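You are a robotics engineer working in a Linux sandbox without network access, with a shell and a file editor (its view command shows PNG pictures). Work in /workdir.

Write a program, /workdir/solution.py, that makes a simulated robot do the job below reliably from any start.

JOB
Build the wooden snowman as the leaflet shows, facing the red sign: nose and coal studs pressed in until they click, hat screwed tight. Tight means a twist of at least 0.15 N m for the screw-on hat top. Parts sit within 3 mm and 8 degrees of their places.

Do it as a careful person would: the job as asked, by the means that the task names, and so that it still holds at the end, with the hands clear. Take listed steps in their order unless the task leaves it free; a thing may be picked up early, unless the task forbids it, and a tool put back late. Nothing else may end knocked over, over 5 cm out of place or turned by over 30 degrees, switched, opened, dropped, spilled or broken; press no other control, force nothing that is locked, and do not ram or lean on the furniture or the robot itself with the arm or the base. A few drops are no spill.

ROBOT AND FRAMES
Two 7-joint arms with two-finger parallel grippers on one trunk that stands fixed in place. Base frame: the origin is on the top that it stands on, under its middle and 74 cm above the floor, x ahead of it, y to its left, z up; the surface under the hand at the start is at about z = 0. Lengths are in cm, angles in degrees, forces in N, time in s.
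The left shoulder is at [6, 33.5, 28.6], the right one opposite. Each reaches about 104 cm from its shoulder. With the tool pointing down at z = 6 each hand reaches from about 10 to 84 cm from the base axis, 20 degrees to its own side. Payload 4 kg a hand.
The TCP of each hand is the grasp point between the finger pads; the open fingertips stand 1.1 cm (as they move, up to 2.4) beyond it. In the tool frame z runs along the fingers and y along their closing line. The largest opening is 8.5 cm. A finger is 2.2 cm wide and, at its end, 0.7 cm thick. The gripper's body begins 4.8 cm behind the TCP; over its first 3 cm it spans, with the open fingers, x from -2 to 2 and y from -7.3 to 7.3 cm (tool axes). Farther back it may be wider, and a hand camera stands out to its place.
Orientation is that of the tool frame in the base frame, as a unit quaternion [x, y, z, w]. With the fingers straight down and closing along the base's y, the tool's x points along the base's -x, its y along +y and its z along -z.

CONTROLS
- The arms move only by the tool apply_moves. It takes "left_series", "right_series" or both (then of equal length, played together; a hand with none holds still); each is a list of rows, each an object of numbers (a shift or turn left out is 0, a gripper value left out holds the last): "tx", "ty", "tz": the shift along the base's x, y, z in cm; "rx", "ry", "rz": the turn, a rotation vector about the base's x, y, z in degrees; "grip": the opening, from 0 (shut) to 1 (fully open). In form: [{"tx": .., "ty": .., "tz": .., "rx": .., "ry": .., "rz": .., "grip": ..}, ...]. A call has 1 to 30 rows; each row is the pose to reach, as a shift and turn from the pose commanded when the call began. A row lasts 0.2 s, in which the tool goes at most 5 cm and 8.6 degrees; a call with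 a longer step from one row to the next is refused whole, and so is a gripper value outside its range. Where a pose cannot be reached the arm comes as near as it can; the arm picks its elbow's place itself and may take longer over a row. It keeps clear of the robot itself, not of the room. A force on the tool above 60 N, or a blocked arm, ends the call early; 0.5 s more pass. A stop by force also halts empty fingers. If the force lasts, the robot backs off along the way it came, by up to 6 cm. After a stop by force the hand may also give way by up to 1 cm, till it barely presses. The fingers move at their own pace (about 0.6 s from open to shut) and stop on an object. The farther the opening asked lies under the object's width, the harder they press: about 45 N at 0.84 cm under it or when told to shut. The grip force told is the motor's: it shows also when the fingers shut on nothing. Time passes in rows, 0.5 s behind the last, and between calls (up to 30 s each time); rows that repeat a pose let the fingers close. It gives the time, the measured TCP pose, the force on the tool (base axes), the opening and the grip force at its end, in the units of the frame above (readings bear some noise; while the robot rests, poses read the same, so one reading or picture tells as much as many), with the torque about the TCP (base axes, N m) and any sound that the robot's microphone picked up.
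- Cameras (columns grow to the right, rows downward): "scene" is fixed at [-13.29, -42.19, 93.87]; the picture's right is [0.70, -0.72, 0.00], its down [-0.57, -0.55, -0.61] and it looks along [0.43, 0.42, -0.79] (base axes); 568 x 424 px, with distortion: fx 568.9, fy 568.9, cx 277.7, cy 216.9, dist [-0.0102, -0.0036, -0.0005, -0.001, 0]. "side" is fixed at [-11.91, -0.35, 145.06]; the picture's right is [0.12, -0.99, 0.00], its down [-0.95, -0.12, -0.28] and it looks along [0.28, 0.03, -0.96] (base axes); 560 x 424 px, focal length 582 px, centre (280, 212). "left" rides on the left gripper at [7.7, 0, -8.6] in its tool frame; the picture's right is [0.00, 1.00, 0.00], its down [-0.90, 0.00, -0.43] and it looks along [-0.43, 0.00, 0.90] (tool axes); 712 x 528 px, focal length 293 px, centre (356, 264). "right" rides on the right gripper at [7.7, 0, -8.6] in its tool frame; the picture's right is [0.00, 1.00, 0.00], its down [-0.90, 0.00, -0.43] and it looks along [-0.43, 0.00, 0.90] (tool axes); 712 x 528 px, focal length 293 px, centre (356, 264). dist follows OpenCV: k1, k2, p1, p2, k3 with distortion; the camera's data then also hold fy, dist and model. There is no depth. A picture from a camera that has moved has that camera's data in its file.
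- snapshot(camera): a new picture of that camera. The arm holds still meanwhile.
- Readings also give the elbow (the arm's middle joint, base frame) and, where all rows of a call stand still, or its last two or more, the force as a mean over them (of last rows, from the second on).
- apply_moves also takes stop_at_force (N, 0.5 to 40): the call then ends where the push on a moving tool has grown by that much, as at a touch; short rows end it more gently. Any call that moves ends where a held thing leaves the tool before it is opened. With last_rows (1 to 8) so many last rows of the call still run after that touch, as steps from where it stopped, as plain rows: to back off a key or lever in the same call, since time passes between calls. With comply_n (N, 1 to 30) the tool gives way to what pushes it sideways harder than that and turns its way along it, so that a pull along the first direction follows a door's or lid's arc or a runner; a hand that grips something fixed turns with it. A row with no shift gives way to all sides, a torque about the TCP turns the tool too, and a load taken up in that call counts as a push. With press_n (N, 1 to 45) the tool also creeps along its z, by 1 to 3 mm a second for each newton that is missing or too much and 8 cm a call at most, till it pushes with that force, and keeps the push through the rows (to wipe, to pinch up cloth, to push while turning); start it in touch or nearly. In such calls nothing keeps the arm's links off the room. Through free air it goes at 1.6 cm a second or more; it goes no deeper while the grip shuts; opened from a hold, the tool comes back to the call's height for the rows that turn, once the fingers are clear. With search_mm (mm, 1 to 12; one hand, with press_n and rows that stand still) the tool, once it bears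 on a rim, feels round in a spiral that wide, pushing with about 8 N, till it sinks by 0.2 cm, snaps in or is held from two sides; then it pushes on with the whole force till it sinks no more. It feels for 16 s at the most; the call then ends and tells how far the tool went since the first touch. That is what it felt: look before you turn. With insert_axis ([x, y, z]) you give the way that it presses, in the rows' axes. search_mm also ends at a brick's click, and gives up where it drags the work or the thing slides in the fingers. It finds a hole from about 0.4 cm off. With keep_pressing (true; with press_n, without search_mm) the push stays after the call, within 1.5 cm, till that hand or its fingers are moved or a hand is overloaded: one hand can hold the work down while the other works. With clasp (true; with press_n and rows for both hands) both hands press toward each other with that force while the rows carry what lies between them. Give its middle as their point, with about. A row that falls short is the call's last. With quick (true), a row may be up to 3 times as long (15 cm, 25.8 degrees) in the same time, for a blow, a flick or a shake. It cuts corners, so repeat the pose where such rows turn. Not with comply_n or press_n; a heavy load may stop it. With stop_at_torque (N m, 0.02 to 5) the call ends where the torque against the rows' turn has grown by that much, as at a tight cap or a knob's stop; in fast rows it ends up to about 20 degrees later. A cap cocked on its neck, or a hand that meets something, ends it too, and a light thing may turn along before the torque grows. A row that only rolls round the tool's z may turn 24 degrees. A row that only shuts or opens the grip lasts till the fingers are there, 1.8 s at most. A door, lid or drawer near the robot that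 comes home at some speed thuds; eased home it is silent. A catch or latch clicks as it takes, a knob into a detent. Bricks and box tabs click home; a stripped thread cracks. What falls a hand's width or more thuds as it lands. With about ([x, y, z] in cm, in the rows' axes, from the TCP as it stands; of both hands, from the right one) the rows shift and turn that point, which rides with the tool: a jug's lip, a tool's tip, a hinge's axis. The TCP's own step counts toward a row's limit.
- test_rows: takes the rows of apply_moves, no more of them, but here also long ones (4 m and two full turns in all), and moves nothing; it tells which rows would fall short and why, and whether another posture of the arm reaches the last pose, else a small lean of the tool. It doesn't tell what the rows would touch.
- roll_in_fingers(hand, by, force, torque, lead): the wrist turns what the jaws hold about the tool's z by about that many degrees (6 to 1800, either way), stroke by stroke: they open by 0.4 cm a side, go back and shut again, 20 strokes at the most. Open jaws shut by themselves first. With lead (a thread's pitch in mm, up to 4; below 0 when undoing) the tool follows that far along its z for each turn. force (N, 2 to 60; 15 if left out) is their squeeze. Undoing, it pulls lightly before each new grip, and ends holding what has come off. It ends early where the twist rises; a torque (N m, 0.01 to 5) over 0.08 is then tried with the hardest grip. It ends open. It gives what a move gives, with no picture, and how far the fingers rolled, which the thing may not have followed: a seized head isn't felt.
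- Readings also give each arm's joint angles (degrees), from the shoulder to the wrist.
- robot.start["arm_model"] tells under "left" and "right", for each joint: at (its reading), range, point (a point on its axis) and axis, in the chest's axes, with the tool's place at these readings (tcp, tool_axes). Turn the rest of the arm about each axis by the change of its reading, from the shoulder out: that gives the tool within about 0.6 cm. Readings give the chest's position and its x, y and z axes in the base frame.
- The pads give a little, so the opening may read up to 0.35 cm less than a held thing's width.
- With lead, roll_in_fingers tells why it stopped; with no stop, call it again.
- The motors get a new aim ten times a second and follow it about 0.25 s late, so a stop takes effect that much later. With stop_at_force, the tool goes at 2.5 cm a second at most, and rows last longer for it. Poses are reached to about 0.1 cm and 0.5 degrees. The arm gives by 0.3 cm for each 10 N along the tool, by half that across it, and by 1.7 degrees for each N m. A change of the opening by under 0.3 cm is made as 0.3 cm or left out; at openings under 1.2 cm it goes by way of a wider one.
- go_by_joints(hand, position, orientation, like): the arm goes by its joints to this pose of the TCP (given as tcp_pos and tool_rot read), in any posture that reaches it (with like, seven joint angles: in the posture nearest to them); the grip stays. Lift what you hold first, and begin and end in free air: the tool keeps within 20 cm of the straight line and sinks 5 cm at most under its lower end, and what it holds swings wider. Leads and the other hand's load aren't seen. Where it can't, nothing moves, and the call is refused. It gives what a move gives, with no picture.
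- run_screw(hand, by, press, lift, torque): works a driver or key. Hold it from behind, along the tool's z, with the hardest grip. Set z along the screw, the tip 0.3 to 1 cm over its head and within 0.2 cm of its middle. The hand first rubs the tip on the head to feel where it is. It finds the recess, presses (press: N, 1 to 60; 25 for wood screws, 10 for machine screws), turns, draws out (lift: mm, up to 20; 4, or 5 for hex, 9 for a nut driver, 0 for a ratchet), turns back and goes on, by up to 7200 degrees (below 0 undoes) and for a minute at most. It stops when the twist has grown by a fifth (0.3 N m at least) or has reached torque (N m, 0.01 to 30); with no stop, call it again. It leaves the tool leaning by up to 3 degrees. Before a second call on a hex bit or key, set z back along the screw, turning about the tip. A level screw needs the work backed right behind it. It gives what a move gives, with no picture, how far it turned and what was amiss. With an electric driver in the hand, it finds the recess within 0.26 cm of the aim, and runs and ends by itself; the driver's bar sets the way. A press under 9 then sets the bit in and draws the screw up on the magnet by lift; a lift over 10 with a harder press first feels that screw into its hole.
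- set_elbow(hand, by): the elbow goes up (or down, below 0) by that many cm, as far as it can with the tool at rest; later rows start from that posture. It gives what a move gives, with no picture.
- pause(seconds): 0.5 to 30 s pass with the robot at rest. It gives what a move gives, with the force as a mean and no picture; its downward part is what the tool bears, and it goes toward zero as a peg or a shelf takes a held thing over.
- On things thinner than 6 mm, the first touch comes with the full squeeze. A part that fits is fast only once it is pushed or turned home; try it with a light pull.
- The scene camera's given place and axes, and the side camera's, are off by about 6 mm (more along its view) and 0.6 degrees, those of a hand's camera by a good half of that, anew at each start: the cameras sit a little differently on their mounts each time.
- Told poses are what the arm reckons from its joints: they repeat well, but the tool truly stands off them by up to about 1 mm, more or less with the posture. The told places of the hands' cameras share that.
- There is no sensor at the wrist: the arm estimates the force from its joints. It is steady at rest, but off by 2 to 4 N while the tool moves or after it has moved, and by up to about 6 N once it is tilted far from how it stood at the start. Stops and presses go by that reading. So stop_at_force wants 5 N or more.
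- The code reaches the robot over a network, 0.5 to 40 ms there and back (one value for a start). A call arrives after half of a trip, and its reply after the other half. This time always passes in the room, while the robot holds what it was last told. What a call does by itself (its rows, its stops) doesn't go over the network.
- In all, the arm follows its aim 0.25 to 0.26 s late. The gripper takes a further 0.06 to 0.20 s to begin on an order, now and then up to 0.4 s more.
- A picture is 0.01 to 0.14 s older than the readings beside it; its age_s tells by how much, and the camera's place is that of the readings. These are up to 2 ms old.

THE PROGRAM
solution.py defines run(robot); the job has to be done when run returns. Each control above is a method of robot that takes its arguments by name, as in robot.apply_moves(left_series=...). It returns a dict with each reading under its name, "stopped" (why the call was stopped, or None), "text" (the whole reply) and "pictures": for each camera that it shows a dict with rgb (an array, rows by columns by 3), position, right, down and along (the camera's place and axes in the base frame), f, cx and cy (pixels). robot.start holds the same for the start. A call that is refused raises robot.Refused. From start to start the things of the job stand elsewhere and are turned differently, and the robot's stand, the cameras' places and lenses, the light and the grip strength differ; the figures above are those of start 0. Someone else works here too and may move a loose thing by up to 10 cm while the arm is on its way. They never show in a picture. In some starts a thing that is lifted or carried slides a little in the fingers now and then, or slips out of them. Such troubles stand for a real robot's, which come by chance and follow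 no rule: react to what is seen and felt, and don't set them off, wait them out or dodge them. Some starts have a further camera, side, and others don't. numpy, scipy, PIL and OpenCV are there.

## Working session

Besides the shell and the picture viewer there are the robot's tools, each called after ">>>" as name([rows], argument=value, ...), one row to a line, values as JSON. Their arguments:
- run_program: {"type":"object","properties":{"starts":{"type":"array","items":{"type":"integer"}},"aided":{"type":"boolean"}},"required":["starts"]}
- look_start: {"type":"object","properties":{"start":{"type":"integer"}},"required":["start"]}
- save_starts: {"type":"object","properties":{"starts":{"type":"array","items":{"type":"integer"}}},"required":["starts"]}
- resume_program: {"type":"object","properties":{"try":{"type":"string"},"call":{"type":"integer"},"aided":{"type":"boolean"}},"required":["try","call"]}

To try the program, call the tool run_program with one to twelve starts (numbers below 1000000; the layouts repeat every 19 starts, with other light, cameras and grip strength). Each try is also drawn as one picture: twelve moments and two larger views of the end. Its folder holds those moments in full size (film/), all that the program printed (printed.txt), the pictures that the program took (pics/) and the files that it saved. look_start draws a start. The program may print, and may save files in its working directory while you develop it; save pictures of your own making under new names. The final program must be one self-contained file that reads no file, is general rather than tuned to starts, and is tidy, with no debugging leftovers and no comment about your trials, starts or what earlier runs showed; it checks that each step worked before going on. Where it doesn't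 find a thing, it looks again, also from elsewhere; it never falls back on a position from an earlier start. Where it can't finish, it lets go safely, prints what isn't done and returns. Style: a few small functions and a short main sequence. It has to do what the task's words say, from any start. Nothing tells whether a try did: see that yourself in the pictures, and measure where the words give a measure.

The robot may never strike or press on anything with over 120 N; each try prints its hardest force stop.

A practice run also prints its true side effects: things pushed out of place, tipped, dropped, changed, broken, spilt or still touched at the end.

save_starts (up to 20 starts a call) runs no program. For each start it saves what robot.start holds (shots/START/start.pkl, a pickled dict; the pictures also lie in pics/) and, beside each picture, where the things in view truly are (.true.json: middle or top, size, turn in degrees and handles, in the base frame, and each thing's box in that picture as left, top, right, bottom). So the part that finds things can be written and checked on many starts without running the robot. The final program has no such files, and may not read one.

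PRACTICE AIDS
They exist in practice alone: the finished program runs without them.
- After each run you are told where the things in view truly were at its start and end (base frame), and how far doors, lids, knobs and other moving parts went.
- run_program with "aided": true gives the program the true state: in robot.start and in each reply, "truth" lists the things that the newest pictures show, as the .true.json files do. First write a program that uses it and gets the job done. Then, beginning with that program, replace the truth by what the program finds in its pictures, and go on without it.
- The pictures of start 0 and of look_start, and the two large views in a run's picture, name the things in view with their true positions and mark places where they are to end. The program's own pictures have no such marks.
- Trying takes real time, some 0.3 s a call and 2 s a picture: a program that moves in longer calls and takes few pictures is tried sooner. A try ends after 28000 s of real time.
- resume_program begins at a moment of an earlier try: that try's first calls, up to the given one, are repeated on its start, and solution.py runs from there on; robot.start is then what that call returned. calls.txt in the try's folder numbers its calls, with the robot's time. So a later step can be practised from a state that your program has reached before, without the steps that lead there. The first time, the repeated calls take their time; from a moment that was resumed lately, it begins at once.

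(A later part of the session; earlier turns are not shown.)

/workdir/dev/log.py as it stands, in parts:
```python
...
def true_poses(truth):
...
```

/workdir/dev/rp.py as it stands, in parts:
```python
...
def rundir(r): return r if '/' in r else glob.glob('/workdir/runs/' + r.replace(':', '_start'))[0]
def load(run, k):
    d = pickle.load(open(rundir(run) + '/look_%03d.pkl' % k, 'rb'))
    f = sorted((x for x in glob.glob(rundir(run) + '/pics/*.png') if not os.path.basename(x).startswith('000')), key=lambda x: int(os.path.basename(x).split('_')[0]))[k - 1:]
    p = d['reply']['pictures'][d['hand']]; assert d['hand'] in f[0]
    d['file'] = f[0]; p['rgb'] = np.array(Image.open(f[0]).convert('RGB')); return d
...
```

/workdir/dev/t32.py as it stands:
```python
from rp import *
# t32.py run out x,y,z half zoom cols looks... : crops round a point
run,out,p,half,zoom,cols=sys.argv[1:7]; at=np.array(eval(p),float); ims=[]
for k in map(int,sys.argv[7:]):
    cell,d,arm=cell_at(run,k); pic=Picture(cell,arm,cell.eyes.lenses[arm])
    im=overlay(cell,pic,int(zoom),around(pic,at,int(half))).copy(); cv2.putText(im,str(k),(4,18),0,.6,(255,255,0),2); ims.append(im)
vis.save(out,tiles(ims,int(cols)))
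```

```bash
cd /workdir/runs/033_start435; n=$(grep -n '>> fetch nose' log.txt | head -1 | cut -d: -f1); sed -n "$((n-3)),\$p" log.txt | grep -E 'go_by' | head -12 | cut -c1-150;  sed -n "$n,\$p" log.txt | grep -E 'stop_at_force|!!' | tail -22| cut -c1-150; cd ../../dev; cat > t60.py <<'E'
import rp
from rp import *
run,name=sys.argv[1:3]
for k in range(int(sys.argv[3]),int(sys.argv[4])+1):
    try: d=pickle.load(open(rundir(run)+'/look_%03d.pkl'%k,'rb'))
    except: break
    print(k,[(t['centre'],t['yaw'],t['tilt']) for n,_,t in true_poses(d['reply']['truth']) if n==name],end=' | ')
E
python t60.py 033:435 nose 112 165; python t32.py 033:435 /tmp/a.png 7,-2,1 110 2 3 129 130 131 132 135 138;
```

```text
[718] 1566s go_by r [34.84 -0.84 14.39] F [-1.1  2.6 -3.2] w 2.62 [  7  47  -1 116 110 -70 -17] dq 1   
[719] 1569s go_by r [42.69  0.59 12.84] F [-1.4  1.7 -3.3] w 2.62 [ 20  34   2 121  94 -40 -51] dq 1   
[720] 1571s go_by r [46.88 -4.35 16.94] F [-1.4  0.9 -0.9] w 2.62 [ 31  20   1 126  79  -9 -88] dq 2   
[721] 1574s go_by r [46.55 -2.77 17.15] F [0.9 0.3 1.6] w 2.62 [  49   24    1  114   44   27 -109] dq 1   
[722] 1576s go_by r [27.64 -0.25 16.88] F [1.5 2.2 2. ] w 2.62 [  65   27   -1  101   14   62 -135] dq 0   
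[723] 1578s go_by r [28.17 -1.16 10.58] F [0.1 1.3 3.6] w 2.62 [  65   32    1  107   15   51 -137] dq 0   
[731] 1595s go_by r [ 21.03 -12.94  17.11] F [0.4 1.3 1.9] w 2.7 [ 65  11  -3 126  16  54 -50] dq 2   
[732] 1600s go_by r [27.59 -0.21 18.41] F [ 0.7 -0.3  2.1] w 2.7 [ 63  25  -4 100  15  64  45] dq 3   
[733] 1601s go_by r [27.72 -0.36 17.72] F [0.9 1.  3.5] w 2.7 [ 63  26  -3 101  15  63  45] dq 3   
[735] 1609s go_by r [25.37 -0.98 16.36] F [0.1 1.9 0.6] w 2.7 [ 80  20  25 113  -6  48 -50] dq 1   
[736] 1614s go_by r [27.69 -1.29 17.76] F [-1.1  1.1  0. ] w 2.7 [  98   15   53  125  -27   34 -146] dq 1   
[738] 1620s go_by r [23.57 -7.18 11.38] F [0.2 0.9 1.8] w 2.7 [  71   20    9  126    9   37 -133] dq 0   
!! take the fingers missed the nose
[742] 1627s apply r [25.76 -3.48  2.92] F [-0.2  0.4  1.4] w 2.7 [  53   37  -21  129   68   28 -139] {'stop_at_force': 12}   
!! take the fingers missed the nose
[778] 1741s apply l [ 8.48 -0.37  2.74] F [-0.8  1.5  1. ] w 0.0 [ 45  56 -21 104 -17  56 146] {'stop_at_force': 8}   
[779] 1745s apply l [ 6.67 -7.19  2.78] F [-2.4  1.3  0.5] w 0.0 [ 51  59 -22  93 -18  60 141] {'stop_at_force': 8}   
!! set_aside the nose could not be gripped as it lay
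[803] 1805s apply r [8.99 0.03 2.73] F [1.5 1.3 0.2] w 0.0 [ 21  60 -40 121 -14  29 128] {'stop_at_force': 8}   
[804] 1808s apply r [ 7.17 -6.72  2.75] F [1.1 3.  1. ] w 0.0 [ 13  60 -40 133 -11  21 131] {'stop_at_force': 8}   
!! set_aside the nose could not be gripped as it lay
[820] 1847s apply r [ 9.81 -0.41  2.38] F [1.2 2.1 0.7] w 0.0 [  9  76 -47 114  -2  40 125] {'stop_at_force': 8}   
[821] 1850s apply r [ 6.29 -6.5   2.47] F [1.1 2.2 0.1] w 0.0 [  3  76 -46 126   1  31 127] {'stop_at_force': 8}   
!! set_aside the nose could not be gripped as it lay
!! survey not where it should be: tree
[858] 1940s apply r [ 8.62 -0.28  2.4 ] F [1.9 2.3 0.3] w 0.0 [  9  76 -48 115  -2  37 124] {'stop_at_force': 8}   
[859] 1944s apply r [ 7.27 -7.14  2.46] F [-0.1  4.3 -0.1] w 0.0 [  2  75 -44 125   0  33 128] {'stop_at_force': 8}   
!! set_aside the nose could not be gripped as it lay
[902] 2046s apply r [ 8.96 -0.56  2.43] F [1.6 1.9 0.3] w 0.0 [  9  76 -47 115  -2  38 125] {'stop_at_force': 8}   
[903] 2050s apply r [ 7.74 -7.44  2.46] F [ 0.3  3.6 -0.2] w 0.0 [  1  75 -45 124   2  34 128] {'stop_at_force': 8}   
!! set_aside the nose could not be gripped as it lay
[925] 2114s apply l [ 8.39 -0.24  2.5 ] F [-2.3  1.2  1.1] w 0.0 [ 34  70 -34  94  -8  67 139] {'stop_at_force': 8}   
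[926] 2118s apply l [ 8.95 -7.19  2.55] F [-2.2  3.5  0. ] w 0.0 [ 40  74 -36  80  -8  74 135] {'stop_at_force': 8}   
!! set_aside the nose could not be gripped as it lay
112 [([28.9, -2.6, 0.6], -148.0, 91)] | 113 [([28.9, -2.6, 0.6], -148.0, 91)] | 114 [([28.9, -2.6, 0.6], -148.0, 91)] | 115 [([28.9, -2.6, 0.6], -148.0, 91)] | 116 [([28.9, -2.6, 0.6], -148.0, 91)] | 117 [([28.9, -2.6, 0.6], -148.0, 91)] | 118 [([28.9, -2.6, 0.6], -148.0, 91)] | 119 [([28.9, -2.6, 0.6], -148.0, 91)] | 120 [([25.2, -3.5, 0.6], -93.0, 91)] | 121 [([25.2, -3.5, 0.6], -93.0, 91)] | 122 [([25.2, -3.5, 0.6], -93.0, 91)] | 123 [([5.7, -2.3, 0.6], 158.0, 91)] | 124 [([5.7, -2.3, 0.6], 158.0, 91)] | 125 [([5.7, -2.3, 0.6], 158.0, 91)] | 126 [([5.7, -2.3, 0.6], 158.0, 91)] | 127 [([5.7, -2.3, 0.6], 158.0, 91)] | 128 [([5.7, -2.3, 0.6], 158.0, 91)] | 129 [([5.7, -2.3, 0.6], 158.0, 91)] | 130 [([5.7, -2.3, 0.6], 158.0, 91)] | 131 [([5.7, -2.3, 0.6], 158.0, 91)] | 132 [([5.7, -2.3, 0.6], 158.0, 91)] | 133 [([5.7, -2.3, 0.6], 158.0, 91)] | 134 [([5.7, -2.3, 0.6], 158.0, 91)] | 135 [([5.7, -2.3, 0.6], 158.0, 91)] | 136 [([5.7, -2.3, 0.6], 158.0, 91)] | 137 [([5.7, -2.3, 0.6], 158.0, 91)] | 138 [([5.7, -2.3, 0.6], 158.0, 91)] | 139 [([5.7, -2.3, 0.6], 158.0, 91)] | 140 [([5.7, -2.3, 0.6], 158.0, 91)] | 141 [([5.7, -2.3, 0.6], 158.0, 91)] | 142 [([5.7, -2.3, 0.6], 158.0, 91)] | 143 [([5.7, -2.3, 0.6], 158.0, 91)] | 144 [([5.7, -2.3, 0.6], 158.0, 91)] | 145 [([5.7, -2.3, 0.6], 158.0, 91)] | 146 [([5.7, -2.3, 0.6], 158.0, 91)] | 147 [([5.7, -2.3, 0.6], 158.0, 91)] | 148 [([5.7, -2.3, 0.6], 158.0, 91)] | 149 [([5.7, -2.3, 0.6], 158.0, 91)] | 
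```

View /tmp/a.png

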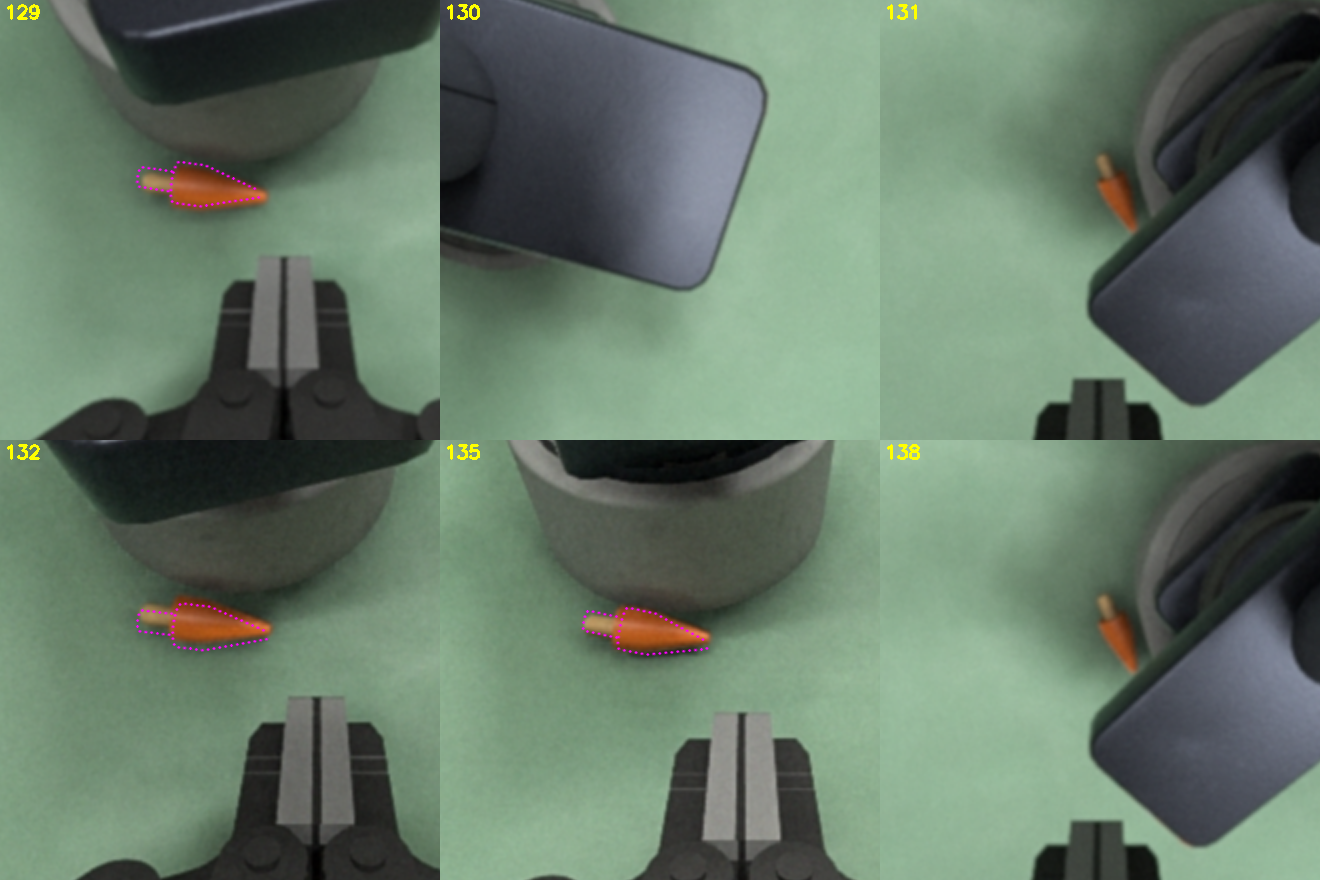

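```bash
cd /workdir/dev; python t60.py 033:435 tree 126 138; echo; cd ../runs/033_start435; sed -n '/\[813\] look 134/,/look 136/p' log.txt | grep -v 'plan nose' | cut -c1-170; cd ../033_start431;  n=$(grep -n '>> insert big' log.txt | head -1 | cut -d: -f1); sed -n "$n,+135p" log.txt | grep -v -E 'go_by|see |way to look' | cut -c1-200
```

```text
126 [([22.0, -12.0, 3.6], -48.0, 0)] | 127 [([22.0, -12.0, 3.6], -48.0, 0)] | 128 [([22.0, -12.0, 3.6], -48.0, 0)] | 129 [([22.0, -12.0, 3.6], -48.0, 0)] | 130 [([22.0, -12.0, 3.6], -48.0, 0)] | 131 [([22.0, -12.0, 3.6], -48.0, 0)] | 132 [([22.0, -12.0, 3.6], -48.0, 0)] | 133 [([22.0, -12.0, 3.6], -48.0, 0)] | 134 [([22.0, -12.0, 3.6], -48.0, 0)] | 135 [([22.0, -12.0, 3.6], -48.0, 0)] | 136 [([28.2, -17.7, 1.2], -26.0, 106)] | 137 [([28.2, -17.7, 1.2], -26.0, 106)] | 138 [([28.2, -17.7, 1.2], -26.0, 106)] | 
[813] look 134 right
     see leaflet  0 0.00 0.00 24 0.33
   locate nose 2.9 2.6 1.2
>> fetch nose
>> set_aside nose
>> nudge nose
   way to get at the nose right 0.43 z [-0.84  0.22 -0.5 ] x [-0.48  0.13  0.87]
[814] 1839s go_by r [ 7.55 -2.37 21.52] F [0.1 1.  0.7] w 0.0 [ 42  12 -52 117  11  56 110] dq 1   
[815] 1840s go_by r [11.19  2.52 18.53] F [-0.3  1.3  1.8] w 0.0 [ 35  30 -50 106   9  60 113] dq 1   
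[816] 1842s go_by r [16.42  5.9  13.54] F [0.  2.3 2. ] w 0.0 [ 28  49 -50  95   8  64 115] dq 1   
[817] 1844s go_by r [13.7  -1.43  4.83] F [ 0.8  2.3 -0.4] w 0.0 [  4  72 -48 110  -2  48 124] dq 2   
[818] 1844s go_by r [13.09 -1.36  4.43] F [1.6 2.1 0.6] w 0.0 [  6  73 -48 111  -2  47 125] dq 2   
[819] look 135 right nose
     see leaflet  0 0.00 0.00 24 0.33
     see nose * 1 0.89 0.05 51 0.69
     err nose[-0.13 -0.08  0.12]5
[820] 1847s apply r [ 9.81 -0.41  2.38] F [1.2 2.1 0.7] w 0.0 [  9  76 -47 114  -2  40 125] {'stop_at_force': 8}   
[821] 1850s apply r [ 6.29 -6.5   2.47] F [1.1 2.2 0.1] w 0.0 [  3  76 -46 126   1  31 127] {'stop_at_force': 8}   
!! set_aside the nose could not be gripped as it lay
[822] 1852s apply r [ 9.71 -7.42  4.46] F [-0.4  1.7 -0.6] w 0.0 [  0  72 -46 122   0  40 128]    
>> search nose
>> survey
   way to look there right 1.17 z [ 0.26 -0.   -0.97] x [ 0.97 -0.    0.26]
[823] 1854s go_by r [ 9.57 -7.39 13.04] F [-0.2  1.9 -0.8] w 0.0 [ -4  61 -55 124  -6  48 123] dq 1   
[824] 1857s go_by r [ 28.13 -19.02  14.09] F [ 0.1  1.2 -0.5] w 0.0 [ -3  24 -27 120  -4  54  64] dq 1   
[825] 1861s go_by r [ 35.41 -33.82  32.13] F [-0.6  2.1  1. ] w 0.0 [ -4 -12  -2 117  -1  61   3] dq 2   
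[826] look 136 right
>> insert big
   way to the place of the big left 0.88 z [-0.25 -0.63 -0.74] x [ 0.28  0.68 -0.67]
[111] look 15 right stand
     err stand[-0.11  0.24  0.04]0 big*[-0.   -0.07  0.07]-0
[112] look 16 left
     err big*[-0.06  0.03 -0.01]0
[113] 250s apply l [31.13 17.15 23.26] F [-0.7 -0.5  0.3] w 5.69 [ -7  17   1 121 -40  73 -37]    
[114] look 17 right stand
     err stand[-0.09  0.22  0.04]0 big*[-0.02  0.06 -0.06]0
[115] look 18 left
     err big*[-0.02  0.07 -0.08]0
[116] 252s apply l [31.12 17.15 22.48] F [-0.2 -0.8  1.2] w 5.69 [ -7  18   1 122 -40  72 -36]    
[117] look 19 right stand
     err stand[-0.08  0.22  0.04]0 big*[-0.04  0.06 -0.06]1
[118] look 20 left
     err big*[-0.02  0.07 -0.06]1
[119] 254s apply l [31.15 17.15 22.11] F [-0.2  0.2  0.8] w 5.69 [ -7  19   1 122 -41  71 -35]    
[120] 255s apply l [31.17 17.17 21.85] F [-0.1  0.   1.3] w 5.69 [ -7  20   1 122 -41  71 -35] {'stop_at_force': 8}  stopped in row 1 (left hand): the force on the tool changed by as much as was asked
[121] 256s apply l [31.17 17.17 21.84] F [-0.7 -0.2  9. ] w 5.69 [ -7  20   1 122 -41  71 -34] {'press_n': 9}   
[122] 261s apply l [31.48 17.19 20.36] F [-0.1 -0.7  0.1] w 5.69 [ -7  22   1 122 -41  69 -33] {'press_n': 9, 'search_mm': 3.5} {'the left tool went since the first touch': [0.28, 0.01, -1.45]} stoppe
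[123] 262s apply l [31.46 17.19 20.34] F [-0.3 -0.9  0. ] w 5.69 [ -7  22   1 122 -41  69 -33] {'stop_at_force': 10}  stopped in row 1 (left hand): the force on the tool changed by as much as was aske
[124] 263s apply l [31.37 17.19 20.31] F [-1.  -1.2 -0.2] w 5.69 [ -7  22   1 122 -41  69 -33] {'stop_at_force': 10}  stopped in row 1 (left hand): the force on the tool changed by as much as was aske
[125] 264s apply l [31.35 17.19 20.3 ] F [-0.5 -0.8  0.9] w 5.69 [ -7  22   1 122 -41  69 -33] {'stop_at_force': 10}  stopped in row 1 (left hand): the force on the tool changed by as much as was aske
[126] 265s apply l [31.41 17.16 20.32] F [-1.8 -0.2  2.7] w 5.69 [ -7  22   1 122 -41  69 -33] {'stop_at_force': 10}  stopped in row 1 (left hand): the force on the tool changed by as much as was aske
[127] 266s apply l [31.37 17.19 20.29] F [-1.  -0.3  1.8] w 5.69 [ -7  22   1 122 -41  69 -33] {'stop_at_force': 10}  stopped in row 1 (left hand): the force on the tool changed by as much as was aske
[128] 267s apply l [31.39 17.18 20.29] F [-1.8 -1.2  1.4] w 5.69 [ -7  22   1 122 -41  69 -33] {'stop_at_force': 10}  stopped in row 1 (left hand): the force on the tool changed by as much as was aske
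[129] look 21 right
     err big*[-0.05  0.02  0.04]0
   offset [-0.27  0.14 15.24] 2.1
!! insert the big did not go in
[130] 270s apply l [31.25 17.34 24.14] F [-0.5 -0.1 -0.3] w 5.69 [ -7  17   1 120 -39  75 -38] {'stop_at_force': 9}   
>> insert big
   way to the place of the big left 0.99 z [-0.26 -0.63 -0.73] x [ 0.28  0.67 -0.68]
[141] look 22 right stand
     err stand[-0.06  0.1   0.04]0 big*[-0.03  0.06  0.01]0
[142] look 23 left
     err big*[-0.03  0.04 -0.  ]0
[143] 296s apply l [30.51 17.03 23.23] F [ 0.6 -1.5  0. ] w 5.69 [ -7  17   1 122 -40  72 -36]    
[144] look 24 right stand
     err stand[-0.08  0.11  0.04]0 big*[-0.06  0.1   0.03]1
[145] look 25 left
     err big*[-0.04  0.12 -0.02]1
[146] 298s apply l [30.4  16.97 22.5 ] F [-0.6 -0.6  1.1] w 5.69 [ -7  18   1 122 -40  72 -36]    
[147] look 26 right stand
     err stand[-0.09  0.12  0.04]0 big*[-0.05  0.06 -0.05]0
[148] look 27 left
     err big*[-0.04  0.07 -0.06]0
[149] 300s apply l [30.44 16.99 22.08] F [-0.8 -0.9  0.3] w 5.69 [ -7  18   1 123 -40  71 -35]    
[150] 301s apply l [30.48 17.   21.83] F [-0.6  0.2  1.1] w 5.69 [ -7  19   1 123 -41  70 -35] {'stop_at_force': 8}  stopped in row 1 (left hand): the force on the tool changed by as much as was asked
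[151] 302s apply l [30.6  17.01 21.66] F [ 1.4 -0.6  5.2] w 5.69 [ -7  19   1 123 -41  70 -34] {'press_n': 9}   
[152] 306s apply l [30.72 17.02 20.41] F [ 0.  -0.9  1.4] w 5.69 [ -7  21   1 123 -41  69 -33] {'press_n': 9, 'search_mm': 3.5} {'the left tool went since the first touch': [0.11, -0.01, -1.26]} stopp
[153] 307s apply l [30.69 17.02 20.37] F [-1.6  0.   0.4] w 5.69 [ -7  21   1 123 -41  69 -33] {'stop_at_force': 10}  stopped in row 1 (left hand): the force on the tool changed by as much as was aske
[154] 308s apply l [30.62 17.02 20.37] F [-1.3  0.1  0.1] w 5.69 [ -7  21   1 124 -41  68 -33] {'stop_at_force': 10}  stopped in row 1 (left hand): the force on the tool changed by as much as was aske
[155] 309s apply l [30.63 17.   20.37] F [-1.  -0.1 -0.2] w 5.69 [ -7  21   1 123 -41  68 -33] {'stop_at_force': 10}  stopped in row 1 (left hand): the force on the tool changed by as much as was aske
[156] 310s apply l [30.65 16.99 20.37] F [ 0.  -0.5  0.5] w 5.69 [ -7  21   1 123 -41  68 -33] {'stop_at_force': 10}  stopped in row 1 (left hand): the force on the tool changed by as much as was aske
[157] 311s apply l [30.69 17.02 20.32] F [-1.3 -0.1  2.5] w 5.69 [ -7  21   1 123 -41  68 -33] {'stop_at_force': 10}  stopped in row 1 (left hand): the force on the tool changed by as much as was aske
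[158] 312s apply l [30.68 17.02 20.3 ] F [-1.6  0.   1.4] w 5.69 [ -7  21   1 123 -41  68 -33] {'stop_at_force': 10}  stopped in row 1 (left hand): the force on the tool changed by as much as was aske
[159] look 28 right
     err big*[0.05 0.08 0.05]1
   offset [-0.31  0.12 15.25] 0.4
!! insert the big did not go in
[160] 314s apply l [31.02 17.13 24.04] F [ 0.9 -0.1 -0.4] w 5.69 [ -7  17   1 120 -39  75 -38] {'stop_at_force': 9}   
>> insert big
   way to the place of the big left 1.06 z [-0.27 -0.65 -0.71] x [ 0.27  0.66 -0.7 ]
[171] look 29 right stand
     err stand[-0.17  0.01  0.04]1 big*[-0.06 -0.04 -0.19]2
[172] look 30 left
     err big*[-0.04 -0.1  -0.11]1
[173] 337s apply l [29.81 17.09 23.28] F [-1.  -1.1 -0.5] w 5.69 [ -6  15   1 124 -40  71 -37]    
[174] look 31 right stand
     err stand[-0.16  0.12  0.04]1 big*[-0.02 -0.07 -0.09]1
[175] look 32 left
     err big*[ 0.   -0.1  -0.12]0
[176] 339s apply l [29.83 17.07 22.58] F [-1.1 -1.8 -1.1] w 5.69 [ -6  15   1 125 -40  69 -36]    
[177] look 33 right stand
     err stand[-0.15  0.14  0.04]1 big*[ 0.04 -0.11 -0.13]0
[178] look 34 left
     err big*[ 0.03 -0.09 -0.13]-0
[179] 341s apply l [29.76 17.02 22.13] F [-0.5 -1.5  0. ] w 5.69 [ -6  15   1 125 -41  68 -35]    
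[180] 343s apply l [29.84 17.03 20.53] F [ 1.3 -2.   0.3] w 5.69 [ -6  17   1 126 -42  65 -33] {'stop_at_force': 8}   
[181] 344s apply l [29.81 16.99 19.98] F [-0.6 -0.4 -1.9] w 5.69 [ -6  18   1 127 -42  64 -31] {'stop_at_force': 10}  stopped in row 1 (left hand): the force on the tool changed by as much as was aske
[182] 345s apply l [29.81 17.   19.97] F [-0.6  0.  -1.6] w 5.69 [ -6  18   1 127 -42  64 -32] {'stop_at_force': 10}  stopped in row 1 (left hand): the force on the tool changed by as much as was aske
[183] 346s apply l [29.75 16.96 19.97] F [-1.3 -1.2  0.6] w 5.69 [ -6  18   1 127 -42  64 -32] {'stop_at_force': 10}  stopped in row 1 (left hand): the force on the tool changed by as much as was aske
[184] 347s apply l [29.74 17.01 19.91] F [-1.  -1.1 -0.1] w 5.69 [ -6  18   1 127 -42  64 -32] {'stop_at_force': 10}  stopped in row 1 (left hand): the force on the tool changed by as much as was aske
[185] 348s apply l [29.79 16.95 19.63] F [-1.6 -1.5 -0.2] w 5.69 [ -6  18   1 127 -42  64 -32] {'stop_at_force': 10}  stopped in row 1 (left hand): the force on the tool changed by as much as was aske
[186] 349s apply l [29.83 16.99 18.63] F [-0.5 -0.5 -2.8] w 5.69 [ -6  20   1 128 -43  62 -30] {'stop_at_force': 10}  stopped in row 1 (left hand): the force on the tool changed by as much as was aske
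[187] look 35 right
     err stand[-0.56  0.49 -0.26]1 big*[ 0.47 -0.4   0.14]0
   offset [-0.49  0.92 13.43] 0.8
!! insert the big did not go in
[188] 352s apply l [30.3  17.06 24.07] F [ 0.7 -0.8 -0.8] w 5.69 [ -6  13   1 123 -40  71 -38] {'stop_at_force': 9}   
>> put_down big
   plan big [34.   36.    0.05] [28.74 17.25  1.99] ('left', 0.97, 'h', 2.7, 'tilt 42', 'cam', 'low') 0.7s
```

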